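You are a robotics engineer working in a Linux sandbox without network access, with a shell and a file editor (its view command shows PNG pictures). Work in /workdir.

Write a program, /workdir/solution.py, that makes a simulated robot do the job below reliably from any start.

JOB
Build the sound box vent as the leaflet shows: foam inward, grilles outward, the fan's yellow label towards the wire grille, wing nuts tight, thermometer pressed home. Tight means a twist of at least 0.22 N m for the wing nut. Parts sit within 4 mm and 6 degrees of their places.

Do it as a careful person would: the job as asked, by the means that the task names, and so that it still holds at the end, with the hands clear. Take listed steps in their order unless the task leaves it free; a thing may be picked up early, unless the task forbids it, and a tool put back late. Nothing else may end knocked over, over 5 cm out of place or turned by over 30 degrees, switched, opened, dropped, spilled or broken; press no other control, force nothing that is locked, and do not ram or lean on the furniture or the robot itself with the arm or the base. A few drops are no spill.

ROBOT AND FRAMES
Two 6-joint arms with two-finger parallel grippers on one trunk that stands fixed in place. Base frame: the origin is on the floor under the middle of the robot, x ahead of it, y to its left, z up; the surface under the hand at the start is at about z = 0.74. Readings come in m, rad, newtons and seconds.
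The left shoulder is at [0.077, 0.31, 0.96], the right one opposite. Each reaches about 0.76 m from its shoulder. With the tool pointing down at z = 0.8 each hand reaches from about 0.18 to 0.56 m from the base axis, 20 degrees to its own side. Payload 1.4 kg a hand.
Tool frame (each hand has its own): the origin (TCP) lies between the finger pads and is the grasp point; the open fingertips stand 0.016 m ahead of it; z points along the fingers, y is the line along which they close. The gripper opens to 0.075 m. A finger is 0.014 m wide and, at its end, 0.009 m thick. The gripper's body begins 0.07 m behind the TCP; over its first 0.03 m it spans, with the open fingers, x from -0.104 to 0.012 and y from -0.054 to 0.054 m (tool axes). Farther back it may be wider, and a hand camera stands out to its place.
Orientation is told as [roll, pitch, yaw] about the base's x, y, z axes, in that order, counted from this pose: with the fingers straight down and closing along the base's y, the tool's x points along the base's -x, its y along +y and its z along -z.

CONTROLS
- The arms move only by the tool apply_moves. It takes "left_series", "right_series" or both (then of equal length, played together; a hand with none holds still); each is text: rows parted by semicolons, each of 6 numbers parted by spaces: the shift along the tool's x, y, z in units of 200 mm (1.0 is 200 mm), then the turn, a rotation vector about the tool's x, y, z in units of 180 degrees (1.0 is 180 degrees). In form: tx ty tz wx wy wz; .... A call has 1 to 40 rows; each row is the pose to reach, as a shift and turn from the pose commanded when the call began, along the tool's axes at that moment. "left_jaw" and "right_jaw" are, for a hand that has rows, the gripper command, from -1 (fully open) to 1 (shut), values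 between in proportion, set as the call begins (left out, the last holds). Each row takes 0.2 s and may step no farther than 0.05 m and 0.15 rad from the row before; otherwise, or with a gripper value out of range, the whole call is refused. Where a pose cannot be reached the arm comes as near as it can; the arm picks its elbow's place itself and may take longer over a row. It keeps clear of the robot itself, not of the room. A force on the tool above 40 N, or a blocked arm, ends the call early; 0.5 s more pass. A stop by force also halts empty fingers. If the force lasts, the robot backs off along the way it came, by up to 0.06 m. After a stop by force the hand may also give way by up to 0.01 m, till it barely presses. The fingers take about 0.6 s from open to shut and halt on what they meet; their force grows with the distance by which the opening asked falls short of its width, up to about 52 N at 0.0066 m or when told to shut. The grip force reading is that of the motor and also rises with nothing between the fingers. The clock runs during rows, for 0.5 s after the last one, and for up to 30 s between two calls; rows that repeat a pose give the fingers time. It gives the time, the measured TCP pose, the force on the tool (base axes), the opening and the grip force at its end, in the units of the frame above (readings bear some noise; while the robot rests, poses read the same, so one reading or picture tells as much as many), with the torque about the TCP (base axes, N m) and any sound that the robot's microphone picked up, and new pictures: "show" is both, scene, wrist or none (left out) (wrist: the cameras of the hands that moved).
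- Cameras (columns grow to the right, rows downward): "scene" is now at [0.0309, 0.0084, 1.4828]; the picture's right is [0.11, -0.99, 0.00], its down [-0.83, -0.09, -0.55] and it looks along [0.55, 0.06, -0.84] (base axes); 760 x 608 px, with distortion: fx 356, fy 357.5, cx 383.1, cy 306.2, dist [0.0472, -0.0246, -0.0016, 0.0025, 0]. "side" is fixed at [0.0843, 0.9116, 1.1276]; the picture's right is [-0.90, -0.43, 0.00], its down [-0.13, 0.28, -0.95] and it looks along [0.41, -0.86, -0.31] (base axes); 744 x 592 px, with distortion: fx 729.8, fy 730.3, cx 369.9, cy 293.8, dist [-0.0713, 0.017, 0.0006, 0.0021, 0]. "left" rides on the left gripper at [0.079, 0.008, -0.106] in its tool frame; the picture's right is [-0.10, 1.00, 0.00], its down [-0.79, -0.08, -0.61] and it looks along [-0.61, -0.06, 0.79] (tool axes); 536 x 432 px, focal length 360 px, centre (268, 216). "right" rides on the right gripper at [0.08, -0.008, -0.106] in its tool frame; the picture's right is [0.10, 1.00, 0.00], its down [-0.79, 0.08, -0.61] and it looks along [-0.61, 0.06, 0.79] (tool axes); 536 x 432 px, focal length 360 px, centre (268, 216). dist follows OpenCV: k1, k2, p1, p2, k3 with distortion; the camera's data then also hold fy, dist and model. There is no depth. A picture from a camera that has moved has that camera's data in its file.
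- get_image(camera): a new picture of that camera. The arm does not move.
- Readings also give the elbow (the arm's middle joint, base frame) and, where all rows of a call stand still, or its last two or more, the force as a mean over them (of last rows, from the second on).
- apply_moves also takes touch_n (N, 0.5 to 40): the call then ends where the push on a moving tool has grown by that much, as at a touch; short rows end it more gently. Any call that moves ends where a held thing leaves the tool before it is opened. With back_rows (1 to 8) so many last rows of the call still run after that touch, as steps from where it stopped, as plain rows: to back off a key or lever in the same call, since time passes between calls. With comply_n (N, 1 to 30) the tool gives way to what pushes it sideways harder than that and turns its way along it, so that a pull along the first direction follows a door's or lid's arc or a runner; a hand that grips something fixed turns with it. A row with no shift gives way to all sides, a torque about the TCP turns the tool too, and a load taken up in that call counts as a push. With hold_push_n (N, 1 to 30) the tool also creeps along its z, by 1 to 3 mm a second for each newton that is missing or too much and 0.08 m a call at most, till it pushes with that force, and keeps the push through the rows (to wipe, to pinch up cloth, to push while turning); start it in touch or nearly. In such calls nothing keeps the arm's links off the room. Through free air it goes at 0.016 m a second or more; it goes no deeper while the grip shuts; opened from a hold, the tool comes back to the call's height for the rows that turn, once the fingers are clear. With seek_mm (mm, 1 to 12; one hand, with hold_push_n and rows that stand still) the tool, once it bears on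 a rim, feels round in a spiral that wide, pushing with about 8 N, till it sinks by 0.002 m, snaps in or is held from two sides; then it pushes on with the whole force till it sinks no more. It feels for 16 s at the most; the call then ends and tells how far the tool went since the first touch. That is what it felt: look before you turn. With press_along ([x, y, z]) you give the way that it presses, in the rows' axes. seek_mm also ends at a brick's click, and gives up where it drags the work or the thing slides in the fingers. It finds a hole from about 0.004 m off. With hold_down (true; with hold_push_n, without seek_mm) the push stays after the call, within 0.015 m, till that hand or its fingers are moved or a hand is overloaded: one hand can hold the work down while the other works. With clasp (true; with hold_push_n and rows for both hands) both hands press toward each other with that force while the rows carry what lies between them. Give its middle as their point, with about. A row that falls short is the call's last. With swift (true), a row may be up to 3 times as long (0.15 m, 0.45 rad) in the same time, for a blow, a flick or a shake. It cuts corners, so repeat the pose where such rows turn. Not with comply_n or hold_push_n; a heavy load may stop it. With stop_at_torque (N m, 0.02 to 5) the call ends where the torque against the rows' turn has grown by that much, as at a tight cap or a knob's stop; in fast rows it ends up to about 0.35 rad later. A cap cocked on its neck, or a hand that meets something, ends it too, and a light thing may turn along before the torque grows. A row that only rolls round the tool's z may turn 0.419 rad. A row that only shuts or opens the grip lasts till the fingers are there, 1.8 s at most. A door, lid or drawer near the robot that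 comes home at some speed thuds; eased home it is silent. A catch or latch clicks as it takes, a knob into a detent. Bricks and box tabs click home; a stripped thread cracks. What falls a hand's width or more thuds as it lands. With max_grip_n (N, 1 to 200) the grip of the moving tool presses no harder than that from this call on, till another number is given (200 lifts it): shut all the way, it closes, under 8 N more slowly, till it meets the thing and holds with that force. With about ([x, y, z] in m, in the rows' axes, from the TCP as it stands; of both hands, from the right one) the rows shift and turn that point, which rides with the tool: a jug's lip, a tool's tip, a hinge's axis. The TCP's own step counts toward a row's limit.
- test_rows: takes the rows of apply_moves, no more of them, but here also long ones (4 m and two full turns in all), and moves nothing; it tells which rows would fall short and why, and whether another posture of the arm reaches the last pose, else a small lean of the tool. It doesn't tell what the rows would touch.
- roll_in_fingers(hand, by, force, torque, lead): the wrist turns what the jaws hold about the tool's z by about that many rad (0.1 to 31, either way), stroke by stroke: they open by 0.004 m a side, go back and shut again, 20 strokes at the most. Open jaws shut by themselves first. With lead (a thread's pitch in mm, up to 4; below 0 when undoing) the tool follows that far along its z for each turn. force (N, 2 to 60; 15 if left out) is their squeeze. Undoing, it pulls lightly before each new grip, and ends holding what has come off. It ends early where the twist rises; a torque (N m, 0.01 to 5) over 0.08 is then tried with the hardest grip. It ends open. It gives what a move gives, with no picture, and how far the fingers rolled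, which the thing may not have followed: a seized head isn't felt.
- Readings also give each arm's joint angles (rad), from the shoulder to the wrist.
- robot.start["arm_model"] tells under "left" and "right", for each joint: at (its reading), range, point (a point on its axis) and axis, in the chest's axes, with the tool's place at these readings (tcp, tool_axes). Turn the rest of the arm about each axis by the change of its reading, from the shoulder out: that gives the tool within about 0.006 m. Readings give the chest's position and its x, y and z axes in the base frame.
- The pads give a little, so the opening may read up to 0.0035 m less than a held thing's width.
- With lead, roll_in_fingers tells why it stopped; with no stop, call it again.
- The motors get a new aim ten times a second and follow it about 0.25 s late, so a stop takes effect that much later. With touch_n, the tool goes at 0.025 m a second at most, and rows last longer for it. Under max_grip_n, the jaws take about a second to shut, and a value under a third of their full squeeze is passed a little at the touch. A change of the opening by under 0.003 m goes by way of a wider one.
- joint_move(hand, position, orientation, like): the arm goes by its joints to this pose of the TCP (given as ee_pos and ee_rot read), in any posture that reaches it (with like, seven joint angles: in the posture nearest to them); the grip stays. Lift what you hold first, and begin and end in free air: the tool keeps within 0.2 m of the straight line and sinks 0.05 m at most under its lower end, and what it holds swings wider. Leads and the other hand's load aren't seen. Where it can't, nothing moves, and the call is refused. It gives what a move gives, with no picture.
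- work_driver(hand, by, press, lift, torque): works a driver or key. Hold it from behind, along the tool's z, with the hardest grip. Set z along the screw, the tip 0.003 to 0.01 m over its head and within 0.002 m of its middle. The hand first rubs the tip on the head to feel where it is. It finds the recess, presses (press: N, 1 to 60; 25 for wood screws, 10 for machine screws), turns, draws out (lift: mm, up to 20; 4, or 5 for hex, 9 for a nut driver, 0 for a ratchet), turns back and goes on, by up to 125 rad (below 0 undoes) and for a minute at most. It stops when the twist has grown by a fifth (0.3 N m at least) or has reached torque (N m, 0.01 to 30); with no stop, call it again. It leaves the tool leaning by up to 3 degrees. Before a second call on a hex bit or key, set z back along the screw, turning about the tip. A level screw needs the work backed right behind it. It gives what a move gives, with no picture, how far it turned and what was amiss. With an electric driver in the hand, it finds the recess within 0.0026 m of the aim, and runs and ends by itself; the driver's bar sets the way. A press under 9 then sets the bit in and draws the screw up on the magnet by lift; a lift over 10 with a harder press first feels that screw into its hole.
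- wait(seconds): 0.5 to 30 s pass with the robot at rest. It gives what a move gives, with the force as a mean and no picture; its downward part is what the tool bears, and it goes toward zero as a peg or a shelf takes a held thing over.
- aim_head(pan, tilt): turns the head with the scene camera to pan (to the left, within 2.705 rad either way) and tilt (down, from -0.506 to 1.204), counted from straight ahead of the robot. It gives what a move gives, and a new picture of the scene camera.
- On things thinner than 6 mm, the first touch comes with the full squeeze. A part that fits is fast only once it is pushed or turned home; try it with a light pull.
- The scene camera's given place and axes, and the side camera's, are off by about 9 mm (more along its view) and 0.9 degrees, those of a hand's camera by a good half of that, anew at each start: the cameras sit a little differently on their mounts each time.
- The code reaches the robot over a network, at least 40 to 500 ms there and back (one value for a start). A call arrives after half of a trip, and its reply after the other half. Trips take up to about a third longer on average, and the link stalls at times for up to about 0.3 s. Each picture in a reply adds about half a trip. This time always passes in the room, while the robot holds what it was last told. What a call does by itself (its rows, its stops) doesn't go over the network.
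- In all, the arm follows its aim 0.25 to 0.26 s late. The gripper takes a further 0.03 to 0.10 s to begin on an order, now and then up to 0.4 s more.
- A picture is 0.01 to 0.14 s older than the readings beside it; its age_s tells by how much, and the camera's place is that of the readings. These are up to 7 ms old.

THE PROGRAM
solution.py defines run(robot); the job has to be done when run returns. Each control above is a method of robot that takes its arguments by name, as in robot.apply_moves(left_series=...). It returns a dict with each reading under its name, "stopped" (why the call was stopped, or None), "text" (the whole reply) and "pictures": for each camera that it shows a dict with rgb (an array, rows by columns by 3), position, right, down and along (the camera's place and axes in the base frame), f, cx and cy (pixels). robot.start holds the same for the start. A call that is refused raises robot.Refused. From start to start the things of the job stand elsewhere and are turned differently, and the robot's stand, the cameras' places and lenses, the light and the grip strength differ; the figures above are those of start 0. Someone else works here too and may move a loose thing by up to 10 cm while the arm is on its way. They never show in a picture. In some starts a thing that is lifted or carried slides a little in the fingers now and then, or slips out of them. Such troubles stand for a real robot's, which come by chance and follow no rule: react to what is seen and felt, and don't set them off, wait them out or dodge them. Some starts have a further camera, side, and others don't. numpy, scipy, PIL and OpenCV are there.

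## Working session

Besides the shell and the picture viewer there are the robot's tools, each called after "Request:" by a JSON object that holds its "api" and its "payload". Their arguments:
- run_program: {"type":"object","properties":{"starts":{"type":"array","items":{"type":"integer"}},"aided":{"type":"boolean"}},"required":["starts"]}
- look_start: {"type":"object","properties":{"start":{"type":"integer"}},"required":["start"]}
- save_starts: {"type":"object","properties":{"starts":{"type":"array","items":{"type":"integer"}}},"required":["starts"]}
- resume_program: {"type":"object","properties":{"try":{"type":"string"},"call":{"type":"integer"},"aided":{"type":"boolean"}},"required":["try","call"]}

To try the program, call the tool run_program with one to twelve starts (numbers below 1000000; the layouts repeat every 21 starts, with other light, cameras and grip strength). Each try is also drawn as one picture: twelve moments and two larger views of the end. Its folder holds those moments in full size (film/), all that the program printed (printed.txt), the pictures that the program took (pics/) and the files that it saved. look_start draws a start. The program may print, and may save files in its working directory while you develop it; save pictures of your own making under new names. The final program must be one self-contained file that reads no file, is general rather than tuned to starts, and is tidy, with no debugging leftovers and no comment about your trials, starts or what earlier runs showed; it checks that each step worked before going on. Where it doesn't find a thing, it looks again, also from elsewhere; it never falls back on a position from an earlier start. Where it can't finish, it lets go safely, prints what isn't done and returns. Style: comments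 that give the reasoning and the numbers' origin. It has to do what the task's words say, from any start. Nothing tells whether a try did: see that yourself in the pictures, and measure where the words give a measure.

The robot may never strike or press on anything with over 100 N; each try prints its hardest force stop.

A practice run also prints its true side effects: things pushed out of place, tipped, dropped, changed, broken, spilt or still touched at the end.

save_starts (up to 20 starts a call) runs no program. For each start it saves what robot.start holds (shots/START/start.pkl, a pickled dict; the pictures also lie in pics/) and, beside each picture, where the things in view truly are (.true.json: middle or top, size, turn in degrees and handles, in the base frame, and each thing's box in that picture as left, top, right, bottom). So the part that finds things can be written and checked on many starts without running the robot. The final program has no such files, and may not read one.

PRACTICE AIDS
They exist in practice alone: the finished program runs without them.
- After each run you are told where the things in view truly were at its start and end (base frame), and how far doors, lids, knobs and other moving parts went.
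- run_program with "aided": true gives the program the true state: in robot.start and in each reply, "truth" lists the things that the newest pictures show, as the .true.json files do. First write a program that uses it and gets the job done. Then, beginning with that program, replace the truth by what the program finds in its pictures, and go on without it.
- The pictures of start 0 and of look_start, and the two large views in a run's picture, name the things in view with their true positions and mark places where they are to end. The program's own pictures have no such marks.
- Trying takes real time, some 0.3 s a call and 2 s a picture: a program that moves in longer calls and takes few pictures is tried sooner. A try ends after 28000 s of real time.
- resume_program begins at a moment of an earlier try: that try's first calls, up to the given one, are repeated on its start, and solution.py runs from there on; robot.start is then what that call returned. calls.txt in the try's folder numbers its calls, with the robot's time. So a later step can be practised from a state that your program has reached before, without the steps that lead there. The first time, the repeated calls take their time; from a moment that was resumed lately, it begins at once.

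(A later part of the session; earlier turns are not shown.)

```bash
cd /workdir; wc -l dev/k*.py dev/xlog.py; cat dev/xlog.py; cat mk.sh; cat dev/k0.py
```

```text
   139 dev/k0.py
   512 dev/k1.py
    66 dev/k2.py
   270 dev/k3.py
   198 dev/k4.py
   231 dev/k5.py
   454 dev/k6.py
   135 dev/k7.py
    69 dev/xlog.py
  2074 total


# ---- development only ----
import pickle, time, traceback, io, zlib, types, os
np.set_printoptions(suppress=True, linewidth=250, precision=2)
def _f(x):
    if isinstance(x, (float, np.floating)): return '%.4g' % x if abs(x) < .1 else '%.2f' % x
    if isinstance(x, np.ndarray): return '[' + ' '.join('%.1f' % v for v in x.ravel()) + ']'
    if isinstance(x, (tuple, list)): return '(' + ' '.join(map(_f, x)) + ')'
    return str(x)
def say(*a):
    with open('out.txt', 'a') as f: print(*map(_f, a), file=f)
class Logged:
    def __init__(s, robot, n=0):
        s.r = robot; s.start = robot.start; s.Refused = robot.Refused; s.n = n; s.truth = {}; s.log = []; s.note(robot.start)
    def note(s, o):
        s.t = o.get('t', getattr(s, '__dict__').get('t', 0))
        if 'truth' in o and o.get('pictures'): s.truth = o['truth']
    def __getattr__(s, name):
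        def f(**k):
            s.n += 1; o = getattr(s.r, name)(**k); s.note(o)
            s.log.append((s.n, name, k, {a: b for a, b in o.items() if a != 'pictures'}))
            if o.get('pictures'): s.pic = o['pictures']
            for key in o:
                if 'reach' in key or 'sound' in key or 'heard' in key or key == 'stopped' and o[key]: say('   !!', s.n, key, str(o[key])[:150])
            return o
        return f
_known = lambda: {**{'shape ' + k: v for k, v in SHAPES.items()}, **{k: v for k, v in globals().items() if isinstance(v, type) and v.__module__ == Rig.__module__}}
def dumps(job):
    ids = {id(v): k for k, v in _known().items()}; ids[id(job.rig.robot)] = 'robot'
    class P(pickle.Pickler):
        def persistent_id(s, o): return ids.get(id(o))
    b = io.BytesIO(); P(b).dump(job); return zlib.compress(b.getvalue(), 1)
def loads(b, robot=None):
    known = _known(); known['robot'] = robot or 'robot'
    class U(pickle.Unpickler):
        def persistent_load(s, k): return known[k]
    return U(io.BytesIO(zlib.decompress(b))).load()
def snap(job, picture, thing=None):
    R = job.rig.robot; cam = [k for k, a in job.arms.items() if a.camera is picture.camera] or ['scene']
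    open('snap_%03d.pkl' % R.n, 'wb').write(pickle.dumps((cam[0], {k: cv2.imencode('.png', v)[1] if k == 'rgb' else v for k, v in R.pic[cam[0]].items()}, dumps(job))))
    say('      @%d' % R.n) if thing is None else None
NAMES = dict(floor='vent floor', lid='vent lid', baffle='foam baffle', fan='cooling fan', filter='blue dust filter', louvre='louvre panel', grille='wire grille panel', wall='side wall', buffer='rubber buffer', nut='wing nut', thermometer='thermometer')
def tell(job, thing):
    tr = [t for t in job.rig.robot.truth if NAMES[thing.name] in t['name']]
    if tr:
        c = carry(thing.pose, thing.shape.centre); t = min(tr, key=lambda t: np.linalg.norm(t['centre'] - c))
        say('   truth', thing.name, np.array(t['centre']) * 1e3, t['yaw'], t['tilt'], 'belief off', (c - t['centre']) * 1e3)
def run(robot):
    first = 0
    if RESUME:
        R = Logged(robot, RESUME[1]); first, b = pickle.load(open('/workdir/runs/%s/state_%03d.pkl' % RESUME, 'rb')); job = loads(b, R)
        for a in job.arms.values(): a.update(robot.start) if 'left_ee_pos' in robot.start else 0; a.hand.loosen(PLAY); a.resync()
        job.floor.loosen(spread(3, 0, 0, 1))
    else:
        R = Logged(robot); job = Job(R)
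    try:
        for k, step in list(enumerate(job.steps()))[first:LAST]:
            open('state_%03d.pkl' % R.n, 'wb').write(pickle.dumps((k, dumps(job))))
            say('== step', k, getattr(step, 'args', ''), 'call', R.n, 'cpu', time.process_time(), 't', R.t)
            try: step()
            except Trouble as e:
                say('== FAILED', k, e)
                if any(a.held for a in job.arms.values()): raise
        open('state_%03d.pkl' % R.n, 'wb').write(pickle.dumps((LAST, dumps(job)))); say('== end call', R.n)
    except Exception:
        say(traceback.format_exc())
    finally:
        pickle.dump(R.log, open('log.pkl', 'wb'))
#!/bin/bash
# mk.sh LAST [try call]
cd /workdir; cat dev/k[0-9].py dev/xlog.py > solution.py
echo "LAST = ${1:-99}" >> solution.py
if [ -n "$2" ]; then echo "RESUME = ('$2', $3)" >> solution.py; else echo "RESUME = None" >> solution.py; fi
python -c "import ast;ast.parse(open('solution.py').read())"
import collections
import contextlib
import functools
import itertools
import math

import cv2
import numpy as np
from scipy.spatial import ConvexHull
from scipy.spatial.transform import Rotation

DEG = math.pi / 180
DOWN = np.diag([-1.0, 1.0, -1.0])
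SIDE = {"left": 1.0, "right": -1.0}


def unit(v):
    v = np.asarray(v, float)
    return v / np.maximum(np.linalg.norm(v, axis=-1, keepdims=True), 1e-12)


def turn(axis, angle):
    """Rotation matrices about a coordinate axis (0, 1, 2), for any array of angles."""
    angle = np.asarray(angle, float)
    i, j = (axis + 1) % 3, (axis + 2) % 3
    R = np.zeros(angle.shape + (3, 3))
    R[..., axis, axis] = 1
    R[..., i, i] = R[..., j, j] = np.cos(angle)
    R[..., j, i] = np.sin(angle)
    R[..., i, j] = -R[..., j, i]
    return R


def rotvec(R):
    return Rotation.from_matrix(R).as_rotvec()


def pose(p=(0, 0, 0), R=None):
    p = np.asarray(p, float)
    R = np.eye(3) if R is None else np.asarray(R, float)
    T = np.zeros(np.broadcast_shapes(p.shape[:-1], R.shape[:-2]) + (4, 4))
    T[..., :3, :3], T[..., :3, 3], T[..., 3, 3] = R, p, 1
    return T


def flat_pose(x, y, z, yaw):
    return pose(np.stack(np.broadcast_arrays(x, y, z), -1), turn(2, yaw))


def up(height):
    return flat_pose(0, 0, height, 0)


def inv(T):
    Rt = np.swapaxes(T[..., :3, :3], -1, -2)
    return pose(-(Rt @ T[..., :3, 3:])[..., 0], Rt)


def carry(T, P):
    """Points P (n, 3) moved by the pose or poses T."""
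    return np.asarray(P, float) @ np.swapaxes(T[..., :3, :3], -1, -2) + (T[..., None, :3, 3] if np.ndim(P) > 1 else T[..., :3, 3])


def nudge(d):
    """The pose for a shift d[:3] and a rotation vector d[3:]."""
    d = np.asarray(d, float)
    return pose(d[..., :3], Rotation.from_rotvec(d[..., 3:]).as_matrix())


def gap(A, B):
    """Shift and rotation vector that lead from A to B, in A's axes."""
    D = inv(A) @ B
    return np.concatenate([D[..., :3, 3], rotvec(D[..., :3, :3])], -1)


def yaw_of(T):
    return math.atan2(T[1, 0], T[0, 0])


def wrap(a, period=2 * math.pi):
    return (a + period / 2) % period - period / 2


def tool_pose(p, pitch=0.0, yaw=0.0, roll=0.0):
    return pose(p, turn(2, yaw) @ turn(1, pitch) @ turn(0, roll) @ DOWN)


# Links and joint ranges as robot.start["arm_model"] gives them. The joint vector used here is
# (azimuth, shoulder, elbow, wrist pitch, wrist roll, tool spin), with the same signs for both arms.
UPPER, FORE, FORE_BEND = 0.264, math.hypot(0.245, 0.06), math.atan2(0.06, 0.245)
WRIST, TCP_OFFSET = 0.074, np.array([0.044, 0.0, 0.1663])
JOINT_AXES = [2, 1, 1, 1, 0, 2]
Q_LOW = np.array([-2.5, -1.535, FORE_BEND + 0.05, -1.535, -1.535, -2.059])
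Q_HIGH = np.array([2.5, 2.059, 3.054, 1.535, 1.535, 2.059])


def arm_root(hand):
    return np.array([0.06, 0.3 * SIDE[hand], 0.96])


def arm_links(hand, q):
    """Each link's pose on the one before it, and the tool's on the last, for joint vectors q."""
    q = np.asarray(q, float)
    return [pose(arm_root(hand), turn(2, q[..., 0])),
            pose([0.02, 0, 0], turn(1, q[..., 1])),
            pose([0, 0, UPPER], turn(1, q[..., 2] - math.pi / 2 - FORE_BEND)),
            pose([FORE, 0, 0], turn(1, q[..., 3] - math.pi / 2 + FORE_BEND)),
            pose([0, 0, -WRIST], turn(0, q[..., 4])),
            pose([0, 0, 0], turn(2, q[..., 5])),
            pose(DOWN @ TCP_OFFSET, DOWN)]


def chain(hand, q):
    return list(itertools.accumulate(arm_links(hand, q), np.matmul))


def fk(hand, q):
    return chain(hand, q)[-1]


def ik(hand, T, offsets=0.0):
    """Joint vectors (elbow up, less the offsets) for tool poses T, and the least room to a joint's end (rad)."""
    R = T[..., :3, :3]
    w = T[..., :3, 3] - R @ TCP_OFFSET - arm_root(hand)
    az = np.arctan2(w[..., 1], w[..., 0])
    M = turn(2, -az) @ R @ DOWN
    tilt = np.arctan2(M[..., 0, 2], M[..., 2, 2])
    roll = -np.arcsin(np.clip(M[..., 1, 2], -1, 1))
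    spin = np.arctan2(M[..., 1, 0], M[..., 1, 1])
    r = np.hypot(w[..., 0], w[..., 1]) - 0.02 + WRIST * np.sin(tilt)
    h = w[..., 2] + WRIST * np.cos(tilt)
    c = (r * r + h * h - UPPER ** 2 - FORE ** 2) / (2 * UPPER * FORE)
    fold = np.arccos(np.clip(c, -1, 1))
    q2 = np.arctan2(r, h) - np.arctan2(FORE * np.sin(fold), UPPER + FORE * np.cos(fold))
    q3 = fold + FORE_BEND
    q = np.stack([az, q2, q3, tilt - q2 - q3 + math.pi, roll, spin], -1) - offsets
    room = np.minimum(q - Q_LOW, Q_HIGH - q)
    room[..., 2] = np.minimum(0.4 * (q[..., 2] - FORE_BEND - 0.1) - np.maximum(c - 1, 0), Q_HIGH[2] - q3)
    return q, room.min(-1)
```

```bash
cd /workdir; cat dev/k1.py
```

```text
# ---------------------------------------------------------------------------------------------
# Shapes: every thing is a few convex solids, each of one material.

GREEN, WOOD, SLOT, DARK, BLUE, METAL, YELLOW, HOLE, PAPER, DIAL, CHROME, OTHER = range(12)
MM = 1e-3


def box(material, x, y, z):
    """A solid between the given limits (mm); a single number is a size about zero."""
    x, y, z = (v if isinstance(v, tuple) else (-v / 2, v / 2) for v in (x, y, z))
    return material, np.array([[a, b, c] for a in x for b in y for c in z], float)


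def rod(material, diameter, span, at=(0, 0), axis=2, sides=16):
    """A cylinder along a coordinate axis, as a prism of the same mean width (mm)."""
    a = (np.arange(sides) + 0.5) * 2 * math.pi / sides
    r = diameter / 2 * (math.pi / sides) / math.sin(math.pi / sides)
    ring = np.stack([at[0] + r * np.cos(a), at[1] + r * np.sin(a)], 1)
    return material, np.vstack([np.insert(ring, axis, s, 1) for s in span])


class Shape:
    def __init__(self, *solids):
        planes, edges, faces, self.first = [], [], [], []
        self.solids = solids
        for material, corners in solids:
            hull = ConvexHull(corners * MM)
            eq = hull.equations
            self.first.append(sum(map(len, planes)))
            planes.append(eq[np.unique(eq.round(5), axis=0, return_index=True)[1]])
            for i, triangle in enumerate(hull.simplices):
                faces.append([*hull.points[triangle], eq[i, :3], [material] * 3])
                for k, j in enumerate(hull.neighbors[i]):
                    if j > i and eq[i, :3] @ eq[j, :3] < 0.9999:
                        edges.append([*hull.points[np.delete(triangle, k)], eq[i, :3], eq[j, :3]])
        self.material = np.repeat([m for m, _ in solids], [len(p) for p in planes])
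        self.planes, self.edges = np.vstack(planes), np.array(edges)
        self.corners = np.vstack([c for _, c in solids]) * MM
        self.centre = (self.corners.min(0) + self.corners.max(0)) / 2
        self.radius = np.linalg.norm(self.corners - self.centre, axis=1).max()
        self.faces = np.array(faces)
        # For keeping clear, each solid but the mere markings counts as the box around it.
        limits = np.array([(c.min(0), c.max(0)) for _, c in solids if np.ptp(c, axis=0).min() > 1.6]) * MM
        self.frames, self.halves = pose(limits.mean(1)), (limits[:, 1] - limits[:, 0]) / 2

    def spots(self):
        """Points strewn over the outside: place, normal, material, and the area each stands for."""
        f, n = self.faces, np.arange(520) + 0.5
        area = np.linalg.norm(np.cross(f[:, 1] - f[:, 0], f[:, 2] - f[:, 0]), axis=1) / 2
        # Small faces get more than their share, since they tell most about a pose.
        share = area ** 0.7 / (area ** 0.7).sum()
        pick = np.searchsorted(np.cumsum(share), n / len(n))
        f, area = f[pick], (area / share / len(n))[pick]
        u, v = np.sqrt(n * 0.7548777 % 1)[:, None], (n * 0.5698403 % 1)[:, None]
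        points = f[:, 0] + u * (f[:, 1] - f[:, 0] + v * (f[:, 2] - f[:, 1]))
        out = self.distance(points + 1e-5 * f[:, 3]) > 0
        return points[out], f[out, 3], f[out, 4, 0].astype(int), area[out]

    def seams(self):
        """Points strewn along the edges: place, direction, and the normals of the two faces."""
        e, n = self.edges, (np.arange(200) + 0.5) / 200
        length = np.linalg.norm(e[:, 1] - e[:, 0], axis=1)
        e = e[np.searchsorted(np.cumsum(length) / length.sum(), n)]
        points = e[:, 0] + (e[:, 1] - e[:, 0]) * (n * 123.607 % 1)[:, None]
        out = self.distance(points + 1e-5 * (e[:, 2] + e[:, 3])) > 0
        return points[out], unit(e[:, 1] - e[:, 0])[out], e[out, 2], e[out, 3]

    def moved(self, T):
        return [(material, carry(T, corners * MM) / MM) for material, corners in self.solids]

    def cast(self, origin, rays):
        """How far along each ray the shape is met (inf if not), and on which of its planes."""
        with np.errstate(divide="ignore", invalid="ignore"):
            slope = rays @ self.planes[:, :3].T
            t = -(self.planes[:, :3] @ origin + self.planes[:, 3]) / slope
        entry = np.where(slope < 0, t, -np.inf)
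        enter = np.maximum.reduceat(entry, self.first, axis=1)
        leave = np.minimum.reduceat(np.where(slope >= 0, t, np.inf), self.first, axis=1)
        far = np.where((enter < leave) & (enter > 0), enter, np.inf).min(1)
        return far, (entry == far[:, None]).argmax(1)

    def distance(self, points):
        """Distance of points from the shape: below zero inside, and never overstated."""
        return np.maximum.reduceat(points @ self.planes[:, :3].T + self.planes[:, 3], self.first, axis=-1).min(-1)


# ---------------------------------------------------------------------------------------------
# What is believed about the room: a tree of poses with one covariance (a Kalman filter).

def spread(xy, z, tilt, yaw):
    """Standard deviations of a pose, from millimetres and degrees."""
    return np.array([xy * MM, xy * MM, z * MM, tilt * DEG, tilt * DEG, yaw * DEG])


class Node:
    """A pose: the parent's, times a known part (read), times an estimated part (T)."""

    def __init__(self, world, name, parent=None, T=None, sigma=None, shape=None):
        self.world, self.name, self.shape, self.read = world, name, shape, np.eye(4)
        self.slots = np.arange(6) + len(world.cov)
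        world.cov = np.pad(world.cov, (0, 6))
        world.nodes.append(self)
        self.put(parent, np.eye(4) if T is None else T, np.zeros(6) if sigma is None else sigma)

    def put(self, parent, T, sigma, level=False):
        self.parent, self.T = parent, np.array(T)
        self.world.cov[self.slots, :] = self.world.cov[:, self.slots] = 0
        self.loosen(sigma, level)

    def loosen(self, sigma, level=False):
        """Add doubt, along the node's own axes or (level) along the base's."""
        R = np.kron(np.eye(2), self.pose[:3, :3].T if level else np.eye(3)) * sigma
        self.world.cov[np.ix_(self.slots, self.slots)] += R @ R.T

    def fade(self, keep, sigma):
        """Forget part of an error that comes and goes, such as play in the gears."""
        self.T = nudge(keep * gap(np.eye(4), self.T))
        self.world.cov[self.slots, :] *= keep
        self.world.cov[:, self.slots] *= keep
        self.loosen(sigma * math.sqrt(1 - keep ** 2))

    def hang(self, parent, sigma):
        """Make the node ride with another parent, where it stands now."""
        self.put(parent, inv(parent.pose) @ self.pose if parent else self.pose, sigma)

    @property
    def pose(self):
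        return (self.parent.pose if self.parent else np.eye(4)) @ self.read @ self.T

    @property
    def line(self):
        return [self] + (self.parent.line if self.parent else [])


def soft(x):
    return 0.5 + 0.5 * np.tanh(x / 2)


class Picture:
    """A picture, its camera's node and, for each pixel, how well it suits each material."""

    def __init__(self, data, camera):
        self.camera, self.rgb = camera, cv2.GaussianBlur(data["rgb"].astype(np.float32), (0, 0), 0.6)
        self.f = np.array([data["f"], data.get("fy", data["f"])])
        self.c = np.array([data["cx"], data["cy"]]) - 0.5
        self.dist = np.array(data.get("dist", np.zeros(5)))
        self.size = np.array(self.rgb.shape[1::-1])
        # Ratios of the colour channels tell the materials apart at any brightness; the limits lie
        # midway between the materials' mean ratios, which colour casts shift by about 0.06.
        logs = np.log(self.rgb + 8)
        bright, red, blue = logs.mean(2), logs[..., 0] - logs[..., 1], logs[..., 2] - logs[..., 1]
        suits = np.ones(red.shape + (OTHER + 1,), np.float32)
        # The table's own ratio (about -0.3) sets its limit, since chrome mirrors up to half of that green.
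        green = red[(red < -0.12) & (blue < 0.02) & (bright > 4)]
        table = np.median(np.append(green, np.full(2000, -0.27)))
        suits[..., GREEN] = soft((table + 0.14 - red) / 0.025) * soft((0.02 - blue) / 0.03)
        suits[..., BLUE] = soft((-red - 0.12) / 0.03) * soft((blue - 0.15) / 0.03)
        suits[..., YELLOW] = soft((-blue - 0.75) / 0.07)
        glare = soft((self.rgb[..., 0] - 248) / 2)
        suits[..., WOOD] = soft((red - blue - 0.19 + 0.1 * glare) / 0.028) * soft((red + 0.03) / 0.025) * (1 - suits[..., YELLOW])
        grey = np.clip(1 - suits[..., [GREEN, BLUE, YELLOW, WOOD]].sum(2), 0, 1)
        suits[..., WOOD] = np.maximum(suits[..., WOOD], 0.7 * glare * soft((red - blue - 0.02) / 0.01))
        suits[..., SLOT] = np.maximum(suits[..., WOOD], grey)
        suits[..., DARK] = np.maximum(grey * soft((math.log(88) - bright) / 0.09), soft((math.log(42) - bright) / 0.09))
        suits[..., METAL] = grey * soft((bright - math.log(72)) / 0.12)
        suits[..., PAPER] = grey * soft((bright - math.log(150)) / 0.08)
        suits[..., DIAL] = (1 - suits[..., GREEN]) * soft((bright - math.log(95)) / 0.1)
        suits[..., CHROME] = np.maximum(grey, 0.45 * suits[..., GREEN])
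        # Beyond the table, and on the robot, most is grey.
        self.unknown = 0.45 + 0.5 * np.clip(grey - suits[..., PAPER], 0, 1)
        self.edge_maps = {}
        self.suits = suits

    def pixels(self, points):
        """Pixels of points given in the camera's axes."""
        p = points[..., :2] / np.maximum(points[..., 2:], 1e-3)
        if self.dist.any():
            k1, k2, p1, p2, k3 = self.dist
            x, y = p[..., 0], p[..., 1]
            r2 = np.minimum(x * x + y * y, 2.5)
            k = 1 + r2 * (k1 + r2 * (k2 + r2 * k3))
            p = np.stack([x * k + 2 * p1 * x * y + p2 * (r2 + 2 * x * x),
                          y * k + 2 * p2 * x * y + p1 * (r2 + 2 * y * y)], -1)
        return p * self.f + self.c

    def project(self, points):
        return self.pixels(carry(inv(self.camera.pose), points))

    def rays(self, pixels):
        """Directions (base frame) through pixels, scaled to a depth of one."""
        p = np.concatenate([(pixels - self.c) / self.f, np.ones(pixels.shape[:-1] + (1,))], -1)
        for _ in range(4 * self.dist.any()):
            p[..., :2] += (pixels - self.pixels(p)) / self.f
        return p @ self.camera.pose[:3, :3].T

    def edges(self, reach):
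        """For six directions: how much more of an edge lies within reach of each pixel than is usual around it."""
        if reach not in self.edge_maps:
            dx, dy = (cv2.Sobel(self.rgb, -1, k, 1 - k) / 4 / (self.rgb.mean(2, keepdims=True) + 30) for k in (1, 0))
            steep, maps = (dx * dx + dy * dy).mean(2) + 1e-9, []
            for angle in np.arange(6) * math.pi / 6:
                across = ((dx * math.cos(angle) + dy * math.sin(angle)) ** 2).mean(2)
                edge = (1 - np.exp(-across / 0.1 ** 2)) * (across / steep) ** 4
                edge = cv2.blur(cv2.dilate(edge, np.ones((reach | 1,) * 2)), (reach | 1,) * 2)
                maps.append(edge - 0.7 * cv2.blur(edge, (4 * reach + 15,) * 2))
            self.edge_maps[reach] = np.array(maps)
        return self.edge_maps[reach]

    def inside(self, pixels, margin=3):
        return ((pixels > margin) & (pixels < self.size - 1 - margin)).all(-1)

    def suit(self, pixels, material):
        i = np.clip(np.rint(pixels), 0, self.size - 1).astype(int)
        return self.suits[i[..., 1], i[..., 0], material]


class World:
    def __init__(self):
        self.nodes, self.cov = [], np.zeros((0, 0))
        self.random = np.random.default_rng(0)

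    def save(self):
        return self.cov.copy(), [(node.parent, node.T) for node in self.nodes]

    def restore(self, saved):
        self.cov = saved[0].copy()
        for node, (parent, T) in zip(self.nodes, saved[1]):
            node.parent, node.T = parent, T

    def cast(self, origin, rays, without=()):
        """For rays from one point: the depth, node number, material and normal of what they meet."""
        depth, who = np.full(len(rays), np.inf), np.full(len(rays), -1)
        material, normal = np.full(len(rays), OTHER), np.zeros((len(rays), 3))
        ways = unit(rays)
        for number, node in enumerate(self.nodes):
            if node.shape is None or node in without:
                continue
            T, shape = node.pose, node.shape
            middle = carry(T, shape.centre) - origin
            reach = middle @ middle - shape.radius ** 2
            near = np.flatnonzero(ways @ middle > (math.sqrt(reach) if reach > 0 else -np.inf))
            if len(near):
                far, plane = shape.cast(carry(inv(T), origin), rays[near] @ T[:3, :3])
                hit = far < depth[near]
                near, plane = near[hit], plane[hit]
                depth[near], who[near], material[near] = far[hit], number, shape.material[plane]
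                normal[near] = shape.planes[plane, :3] @ T[:3, :3].T
        return depth, who, material, normal

    def outline(self, picture, things, spacing):
        """Points on those edges of the things that the picture should show, and what lies either side."""
        C = picture.camera.pose
        ends, owner = [], []
        for thing in things:
            T, e = thing.pose, thing.shape.edges
            front = np.einsum("ij,ikj->ik", carry(inv(T), C[:3, 3]) - e[:, 0], e[:, 2:]) > 0
            crease = (e[:, 2] * e[:, 3]).sum(1) < 0.6
            e = e[(front[:, 0] != front[:, 1]) | (front.all(1) & crease)]
            ends.append(np.stack([carry(T, e[:, 0]), carry(T, e[:, 1])], 1))
            owner += [self.nodes.index(thing)] * len(e)
        ends, owner = np.vstack(ends), np.array(owner)
        span = np.linalg.norm(np.diff(picture.project(ends), axis=1)[:, 0], axis=1)
        count = np.clip(np.ceil(span / spacing), 1, 40).astype(int)
        edge = np.repeat(np.arange(len(ends)), count)
        share = (np.arange(len(edge)) - np.repeat(np.cumsum(count) - count, count) + 0.5) / count[edge]
        way = ends[edge, 1] - ends[edge, 0]
        X = ends[edge, 0] + share[:, None] * way
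        pixel, depth = picture.project(X), (X - C[:3, 3]) @ C[:3, 2]
        along = unit(picture.project(X + 1e-3 * way) - pixel)
        across = along[:, ::-1] * [1, -1]
        keep = picture.inside(pixel) & (depth > 0.03)
        s = dict(X=X, pixel=pixel, depth=depth, along=along, across=across, edge=edge, owner=owner[edge],
                 length=np.minimum(span / count, spacing)[edge])
        s = {k: v[keep] for k, v in s.items()}
        sides = s["pixel"] + np.array([-0.8, 0.8, -2.4, 2.4])[:, None, None] * s["across"]
        found = [v.reshape((4, -1) + v.shape[1:]) for v in self.cast(C[:3, 3], picture.rays(sides).reshape(-1, 3))]
        far, who, material, normal = (v[:2] for v in found)
        step = far - s["depth"]
        seen = (step > -0.004 - 0.01 * s["depth"]).all(0) & (who == s["owner"]).any(0)
        apart = (material[0] != material[1]) | ((normal[0] * normal[1]).sum(1) < 0.6) | (step.max(0) > 0.02)
        # An edge within one material, or before something unknown, often does not show; nor does a sliver's colour.
        sliver = material != found[2][2:]
        plain = np.where(material[0] == material[1], 0.25, np.where((material >= CHROME).any(0), 0.6, 1.0))
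        s.update(material=material.T, up=normal[..., 2].T, plain=plain * np.where(sliver.any(0), 0.3, 1), sliver=sliver.T)
        return {k: v[seen & apart] for k, v in s.items()}

    def slopes(self, picture, s):
        """How many pixels each outline point moves across its edge for each unknown of the filter."""
        C = picture.camera.pose
        push = np.stack([((picture.project(s["X"] + 1e-5 * e) - s["pixel"]) * s["across"]).sum(1) for e in np.eye(3)], 1) * 1e5
        J = np.zeros((len(push), len(self.cov)))
        rides = {}
        for number in np.unique(s["owner"]):
            for node in self.nodes[number].line:
                rides[node] = rides.get(node, 0) + 1.0 * (s["owner"] == number)
        for node in picture.camera.line:
            rides[node] = rides.get(node, 0) - np.ones(len(push))
        for node, sign in rides.items():
            T = node.pose
            J[:, node.slots] = sign[:, None] * np.hstack([push @ T[:3, :3], np.cross(s["X"] - T[:3, 3], push) @ T[:3, :3]])
        return J

    def shift(self, change):
        for node in self.nodes:
            if change[node.slots].any():
                node.T = node.T @ nudge(change[node.slots])


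# Rough brightness of each material's upper faces; upright faces are about two thirds as bright.
SHADE = np.array([110, 180, 90, 50, 90, 0, 170, 55, 230, 0, 0, 0])


def edge_peaks(picture, s, reach, most=6):
    """The likeliest places (pixels across the edge) and their strengths for each outline point."""
    offsets = np.arange(-2 * reach - 4, 2 * reach + 5) / 2
    line = s["pixel"][:, None] + offsets[:, None] * s["across"][:, None]
    tap = (s["along"] * s["length"][:, None] / 3)[:, None]
    profile = sum(cv2.remap(picture.rgb, (line + k * tap).astype(np.float32), None, cv2.INTER_CUBIC,
                            borderMode=cv2.BORDER_REPLICATE) for k in (-1, 0, 1)) / 3
    rise = (profile[:, 6:-2] - profile[:, 2:-6])
    steep = np.sqrt((rise ** 2).mean(2))
    light = (profile[:, 6:-2] + profile[:, 2:-6]).mean(2) / 2 + 30
    suits = [np.maximum(picture.suit(part, s["material"][:, k, None]), 0.5 * s["sliver"][:, k, None])
             for k, part in enumerate((line[:, :-8], line[:, 8:]))]
    contrast = np.maximum(steep, 0.6 * np.sqrt(((profile[:, 8:] - profile[:, :-8]) ** 2).mean(2))) / light
    strength = (1 - np.exp(-(contrast / 0.1) ** 2)) * (0.12 + 0.88 * suits[0]) * (0.12 + 0.88 * suits[1])
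    shade = SHADE[s["material"]] * (0.67 + 0.33 * np.clip(s["up"], 0, 1))
    brighter = np.where(shade.min(1) > 0, np.log((shade[:, 1] + 1) / (shade[:, 0] + 1)), 0)
    wrong_way = rise.mean(2) * brighter[:, None] < 0
    strength *= np.where(wrong_way, np.exp(-(brighter[:, None] / 0.4) ** 2), 1) * picture.inside(line[:, 4:-4], 1)
    a, b, c = steep[:, :-2], steep[:, 1:-1], steep[:, 2:]
    strength = np.where((b >= a) & (b > c), strength[:, 1:-1], 0)
    place = offsets[5:-5] + 0.25 * (a - c) / np.minimum(a - 2 * b + c, -1e-6)
    best = np.argsort(-strength, axis=1)[:, :most]
    strength = np.take_along_axis(strength, best, 1)
    return np.where(strength > 0, np.take_along_axis(place, best, 1), 0), strength


def settle(A, places, strength, weight, z, widths):
    """Climb from the guesses z (whitened unknowns) to the nearest good matches; return them with scores."""
    for width in widths:
        w = strength * np.exp(-0.5 * ((places - (z @ A.T)[..., None]) / width) ** 2)
        total = w.sum(-1)
        trust = total / (total + 0.12) * weight / max(width, 1.0) ** 2
        target = (w * places).sum(-1) / (total + 1e-9)
        H = (A.T * trust[:, None]) @ A + np.eye(A.shape[1])
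        z = np.linalg.solve(H, ((trust * target) @ A)[..., None])[..., 0]
    w = (strength * np.exp(-0.5 * ((places - (z @ A.T)[..., None]) / widths[-1]) ** 2)).max(-1)
    return z, w, trust


def fit(world, picture, things, least=0.0, spacing=7, tries=48):
    """Match the things' edges to the picture and update the belief. Returns the share of the outline
    that was found; if that is under `least`, the belief stays as it was."""
    before = [node.T for node in world.nodes]
    values, vectors = np.linalg.eigh(world.cov)
    L = vectors[:, values > 1e-14] * np.sqrt(values[values > 1e-14])
    state, share = np.zeros(L.shape[1]), 0.0
    for stage in range(3):
        s = world.outline(picture, things, spacing)
        if s["length"].sum() < 30:
            share = 0.0
            break
        # Only the few directions that this picture depends on are searched.
        U, gains, V = np.linalg.svd(world.slopes(picture, s) @ L, full_matrices=False)
        V = V[gains > 0.05 * math.sqrt(len(U)) / 4]
        A = U[:, :len(V)] * gains[:len(V)]
        z0 = V @ state
        sigma = np.sqrt((A ** 2).sum(1).mean())
        reach = int(np.clip(2.5 * sigma + 4, 6, 45 if stage == 0 else 10 if stage == 1 else 6))
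        places, strength = edge_peaks(picture, s, reach)
        places = places + (A @ z0)[:, None]
        # Points of one edge share their errors (0.5 px of blur, 0.25 mm of shape), so long edges count less.
        run = np.bincount(s["edge"], s["length"])[s["edge"]]
        noise = 0.5 ** 2 + (0.25 * MM * picture.f[0] / s["depth"]) ** 2
        worth = s["plain"] * s["length"] / np.sqrt(12 * np.maximum(run, 12))
        if stage == 0:
            z = world.random.normal(size=(tries, len(V))) * np.linspace(0, 1.4, tries)[:, None]
            wide = np.geomspace(np.clip(sigma / 2, 1.5, 9), 1.2, 12)
        else:
            z, wide = z0[None], np.geomspace(2.5 if stage == 1 else 1.3, 1.0, 6)
        z, found, trust = settle(A, places, strength, worth / noise, z, wide)
        best = np.argmax(np.log(found + 0.12) @ worth - 0.5 * (z ** 2).sum(1))
        change = V.T @ z[best] - state
        world.shift(L @ change)
        state += change
        share = np.average(found[best], weights=s["plain"] * s["length"]) * (state @ state < 25 + 2 * len(V))
        world.last = dict(s, found=found[best], off=np.take_along_axis(places - (A @ z[best])[:, None], np.argmax(strength * np.exp(-0.5 * ((places - (A @ z[best])[:, None]) / 1.5) ** 2), 1)[:, None], 1)[:, 0], z=z[best])  # DEV
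    if share <= least:
        for node, T in zip(world.nodes, before):
            node.T = T
        return share
    B = L @ V.T
    world.cov -= B @ (np.eye(len(V)) - np.linalg.inv((A.T * trust[best]) @ A + np.eye(len(V)))) @ B.T
    return share


def backdrop(world, picture, thing, poses):
    """Depth, and the log-likelihood of each pixel without the thing, where it may show at these poses."""
    middle = carry(inv(picture.camera.pose), carry(poses, thing.shape.centre))
    reach = thing.shape.radius * picture.f[0] / np.maximum(middle[:, 2:], 0.08) * 1.5
    low = np.clip((picture.pixels(middle) - reach).min(0), 0, picture.size - 4).astype(int)
    high = np.clip((picture.pixels(middle) + reach).max(0), low + 3, picture.size).astype(int)
    step = int(max(1, math.sqrt(np.prod(high - low) / 15000)))
    grid = np.stack(np.meshgrid(*(np.arange(a, b, step) + (step - 1) / 2 for a, b in zip(low, high))), -1)
    hidden = [node for node in world.nodes if thing in node.line]
    depth, _, material, _ = world.cast(picture.camera.pose[:3, 3], picture.rays(grid.reshape(-1, 2)), hidden)
    depth, material = (np.kron(v.reshape(grid.shape[:2]), np.ones((step, step), int))[:high[1] - low[1], :high[0] - low[0]]
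                       for v in (depth, material))
    window = np.s_[low[1]:high[1], low[0]:high[0]]
    maps = np.zeros((2,) + picture.rgb.shape[:2], np.float32)
    suit = np.take_along_axis(picture.suits[window], material[..., None], 2)[..., 0]
    maps[0][window], maps[1][window] = depth, np.log(0.1 + np.where(material == OTHER, picture.unknown[window], suit))
    return maps


def likeness(picture, shape, poses, maps, thin=1):
    """For each pose: how much better the picture is explained with the shape there (summed over its
    pixels), how many pixels of it should show, and the share of them that suit their material."""
    points, normals, material, area = (v[::thin] for v in shape.spots)
    points, normals = points.astype(np.float32), normals.astype(np.float32)
    result = []
    for first in range(0, len(poses), 2000):
        T = (inv(picture.camera.pose) @ poses[first:first + 2000]).astype(np.float32)
        X = carry(T, points)
        facing = -(carry(inv(T), np.zeros(3)) @ -normals.T + (points * normals).sum(1))
        which, spot = np.nonzero((facing > 0) & (X[..., 2] > 0.03))
        X, facing = X[which, spot], facing[which, spot]
        pixel = picture.pixels(X)
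        x, y = np.clip(np.rint(pixel), 0, picture.size - 1).astype(int).T
        size = thin * area[spot] * facing * picture.f[0] ** 2 / X[:, 2] ** 3
        size *= picture.inside(pixel, 0) & (X[:, 2] < maps[0, y, x] + 0.006)
        suit = picture.suits[y, x, material[spot]]
        gain = np.where(np.isin(material[spot], (OTHER, HOLE)), 0, np.log(0.1 + suit) - maps[1, y, x])
        result.append([np.bincount(which, v * size, len(T)) for v in (gain, 1, suit)])
    gain, size, suited = np.hstack(result)
    return gain, size, suited / np.maximum(size, 1)


def edginess(picture, shape, poses, maps, reach):
    """For each pose: how well the picture shows edges within reach (pixels) of the shape's own."""
    points, ways, one, two = shape.seams
    T = inv(picture.camera.pose) @ poses
    a, b = (carry(inv(T), np.zeros(3)) @ normals.T > (points * normals).sum(1) for normals in (one, two))
    which, spot = np.nonzero((a != b) | (a & ((one * two).sum(1) < 0.6)))
    X = carry(T, points)[which, spot]
    pixel = picture.pixels(X)
    along = picture.pixels(X + 1e-3 * (T[which, :3, :3] @ ways[spot, :, None])[..., 0]) - pixel
    x, y = np.clip(np.rint(pixel), 0, picture.size - 1).astype(int).T
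    length = np.linalg.norm(along, axis=1) * picture.inside(pixel, 0) * (X[:, 2] < maps[0, y, x] + 0.006)
    found = picture.edges(reach)[np.rint(np.arctan2(along[:, 0], -along[:, 1]) * 6 / math.pi).astype(int) % 6, y, x]
    return np.bincount(which, found * length, len(T)) / (np.bincount(which, length, len(T)) + 1)


def distinct(shape, poses, rank, count):
    """The numbers of the best poses that differ from each other."""
    marks, rank, chosen = carry(poses, shape.centre + 0.6 * shape.radius * np.eye(3)), rank.copy(), []
    while len(chosen) < count and np.isfinite(rank.max()):
        chosen.append(k := rank.argmax())
        # A pose's neighbours lose some rank, so that other places get their turn too.
        rank -= 0.1 * abs(rank[k]) * (np.linalg.norm((marks - marks[k]).mean(1), axis=1) < shape.radius)
        rank[np.linalg.norm(marks - marks[k], axis=2).max(1) < 0.25 * shape.radius + 0.003] = -np.inf
    return chosen


def hunt(world, picture, thing, poses, sigma, keep=3, bonus=0.0, twins=()):
    """Find a thing among many guessed poses: rank them by colour, then by edges too; improve the best by
    trial; match the best of those exactly, and last the poses that look nearly the same (twins: turns about
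    its middle, in degrees). The belief is updated with the best match, whose merit is returned."""
    shape, maps = thing.shape, backdrop(world, picture, thing, poses)
    gain, size, _ = likeness(picture, shape, poses, maps, 4)
    fullest = max(size[gain.argmax()], 30)
    blur = sigma[0] * picture.f[0] / np.linalg.norm(poses[gain.argmax(), :3, 3] - picture.camera.pose[:3, 3])
    chosen = np.argsort(-gain - bonus * fullest)[:5000]
    poses, bonus = poses[chosen], np.broadcast_to(bonus, len(poses))[chosen]

    def worth(T, scale):
        gain, size, _ = likeness(picture, shape, T, maps, 2)
        return gain + 4 * size * edginess(picture, shape, T, maps, int(np.clip(scale * blur, 1, 9)) | 1)

    chosen = distinct(shape, poses, worth(poses, 1) + bonus * fullest, 8 * keep)
    poses, bonus = poses[chosen], bonus[chosen]
    for scale in (1, 0.7, 0.4, 0.25):
        steps = world.random.normal(size=(len(poses), 30, 6)) * sigma * np.linspace(0, scale, 30)[:, None]
        middles = pose(carry(poses, shape.centre))[:, None]
        near = middles @ nudge(steps.reshape(-1, 6)).reshape(-1, 30, 4, 4) @ inv(middles) @ poses[:, None]
        rank = worth(near.reshape(-1, 4, 4), scale).reshape(-1, 30)
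        poses = near[range(len(poses)), rank.argmax(1)]
    start, results = world.save(), []

    def match(T, extra):
        thing.put(None, T, 0.7 * sigma, level=True)
        share = fit(world, picture, [thing], tries=12)
        colour, seen, _ = likeness(picture, shape, thing.pose[None], maps)
        merit = (colour[0] + 4 * (share - 0.25) * seen[0]) / (seen[0] + 0.3 * fullest)
        results.append((merit + extra, extra, thing.pose, world.save(), (share, colour[0], seen[0])))
        world.restore(start)

    for k in distinct(shape, poses, rank.max(1) + bonus * fullest, keep):
        match(poses[k], bonus[k])
    _, extra, T = max(results, key=lambda r: r[0])[:3]
    for angle in twins:
        middle = pose(carry(T, shape.centre))
        match(middle @ pose(R=turn(2, angle * DEG)) @ inv(middle) @ T, extra)
    best = max(results, key=lambda r: r[0])
    world.restore(best[3])
    world.note = best[4], [round(r[0], 2) for r in results]  # DEV
    return best[0] - best[1]
```

```bash
cd /workdir; cat dev/k2.py
```

```text
# ---------------------------------------------------------------------------------------------
# The kit, measured from pictures (mm). A panel's origin is the middle of its shoulder, with x along it,
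# z up and its marked side (grille, foam or label) towards +y; so a seated panel's origin lies on its board.

TABLE_Z = 0.74
TALL, TAB, LID = 87, 9, 9
STUDS = [(x, y) for x in (-138, 138) for y in (-73, 73)]
STUD_TOP = 116


def slot(x, y, long, wide, across=False):
    a, b = (wide, long) if across else (long, wide)
    return box(SLOT, (x - a / 2, x + a / 2), (y - b / 2, y + b / 2), (-1, 0.02))


def panel(material, length, tab, *faces):
    return Shape(box(material, length, 12, (0, TALL)), box(material, tab, 12, (-TAB, 0)), *faces)


def wing(side):
    outline = [(5, 3), (5, 8.6), (9.6, 17.2), (16.8, 17.2), (18.7, 12.2), (15.1, 5.3), (9, 3)]
    return METAL, np.array([[side * x, y, z] for x, z in outline for y in (-1.8, 1.8)], float)


# Where the leaflet puts each panel on the floor: x, y (mm) and the way its marked side faces (degrees of yaw).
SEATS = {"baffle": [(-52, 14, 90), (-2, -14, 90), (48, 14, 90)], "fan": [(98, 0, -90)], "filter": [(-100, 0, 90)],
         "louvre": [(-140, 0, 90)], "grille": [(140, 0, -90)], "wall": [(0, 56, 180), (0, -56, 0)]}
# How the kit comes on its rack and its tray.
RACKED = {"filter": [(0, 0, 0)], "louvre": [(-118, 0, 180)], "grille": [(118, 0, 180)],
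          "wall": [(0, 115, 0), (0, 170, 0)]}
RACK_BAFFLES = [(x, 57.3, 0) for x in (-105.7, 0, 105.7)]
ON_TRAY = {kind: [(x, y, 0) for y in (82.5, 27.5, -27.5, -82.5)] for kind, x in (("buffer", -75), ("nut", -15))}
PROBE_HOLE = (72, 0)

SHAPES = {
    "floor": Shape(box(WOOD, 320, 170, (-18, 0)), slot(98, 0, 82, 27.3, True),
                   *[slot(x, y, 121.3, 13.8) for x, y, _ in SEATS["wall"]],
                   *[slot(x, y, 37.6, 13.6, True) for kind in ("baffle", "filter", "louvre", "grille") for x, y, _ in SEATS[kind]],
                   *[rod(METAL, 5.7, (0, STUD_TOP - 0.5), at, sides=8) for at in STUDS]),
    "lid": Shape(box(WOOD, 320.5, 170.5, (0.5, LID)), box(WOOD, (-49.5, 34.5), 20.4, (LID, 29)),
                 *[rod(HOLE, 8.2, (8, LID + 0.02), at, sides=8) for at in STUDS], rod(HOLE, 5.6, (8, LID + 0.02), PROBE_HOLE, sides=8)),
    "rack": Shape(box(WOOD, 332.5, (-25, 197), (-18, 0)), *[slot(x, y, 37.6, 13.6) for x, y, _ in RACK_BAFFLES]),
    "tray": Shape(box(WOOD, 241, 231, (-37, 0))),
    "baffle": panel(WOOD, 60, 36, *[box(DARK, 58, (6 * side, 10.5 * side), (3, 85)) for side in (1, -1)]),
    "filter": panel(BLUE, 88, 36),
    "louvre": panel(WOOD, 88, 36, rod(METAL, 74, (6, 9), (0, 44), 1), rod(OTHER, 63, (-6.02, -5), (0, 44), 1)),
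    "grille": panel(WOOD, 88, 36, rod(OTHER, 72, (6, 9), (0, 44), 1), rod(OTHER, 63, (-6.02, -5), (0, 44), 1)),
    "wall": panel(WOOD, 292, 120, box(DARK, 286, (6, 10.4), (2, 85))),
    "fan": Shape(box(DARK, 79.8, 24.9, (-TAB, 79.8 - TAB)), rod(YELLOW, 32, (11, 12.47), (0, 40 - TAB), 1)),
    "buffer": Shape(rod(DARK, 22, (0, 8))),
    "nut": Shape(rod(METAL, 14, (0, 9), sides=12), wing(1), wing(-1)),
    "thermometer": Shape(rod(CHROME, 39.5, (0, 11.3), sides=20), rod(DIAL, 37, (10.5, 11.32)), rod(CHROME, 4.9, (-30, 0), sides=8)),
    "leaflet": Shape(box(PAPER, 4, 414, (0, 302))),
}
# The height of each thing's origin when it stands on the table (mm).
STANDS = dict(floor=18, lid=0, rack=18, tray=38, buffer=0, nut=0, leaflet=0, fan=TAB, baffle=TAB, filter=TAB,
              louvre=TAB, grille=TAB, wall=TAB)


LEAFLET_LEAN = 26.6 * DEG


def place(x, y, yaw=0, z=0):
    return flat_pose(x * MM, y * MM, z * MM, yaw * DEG)
```

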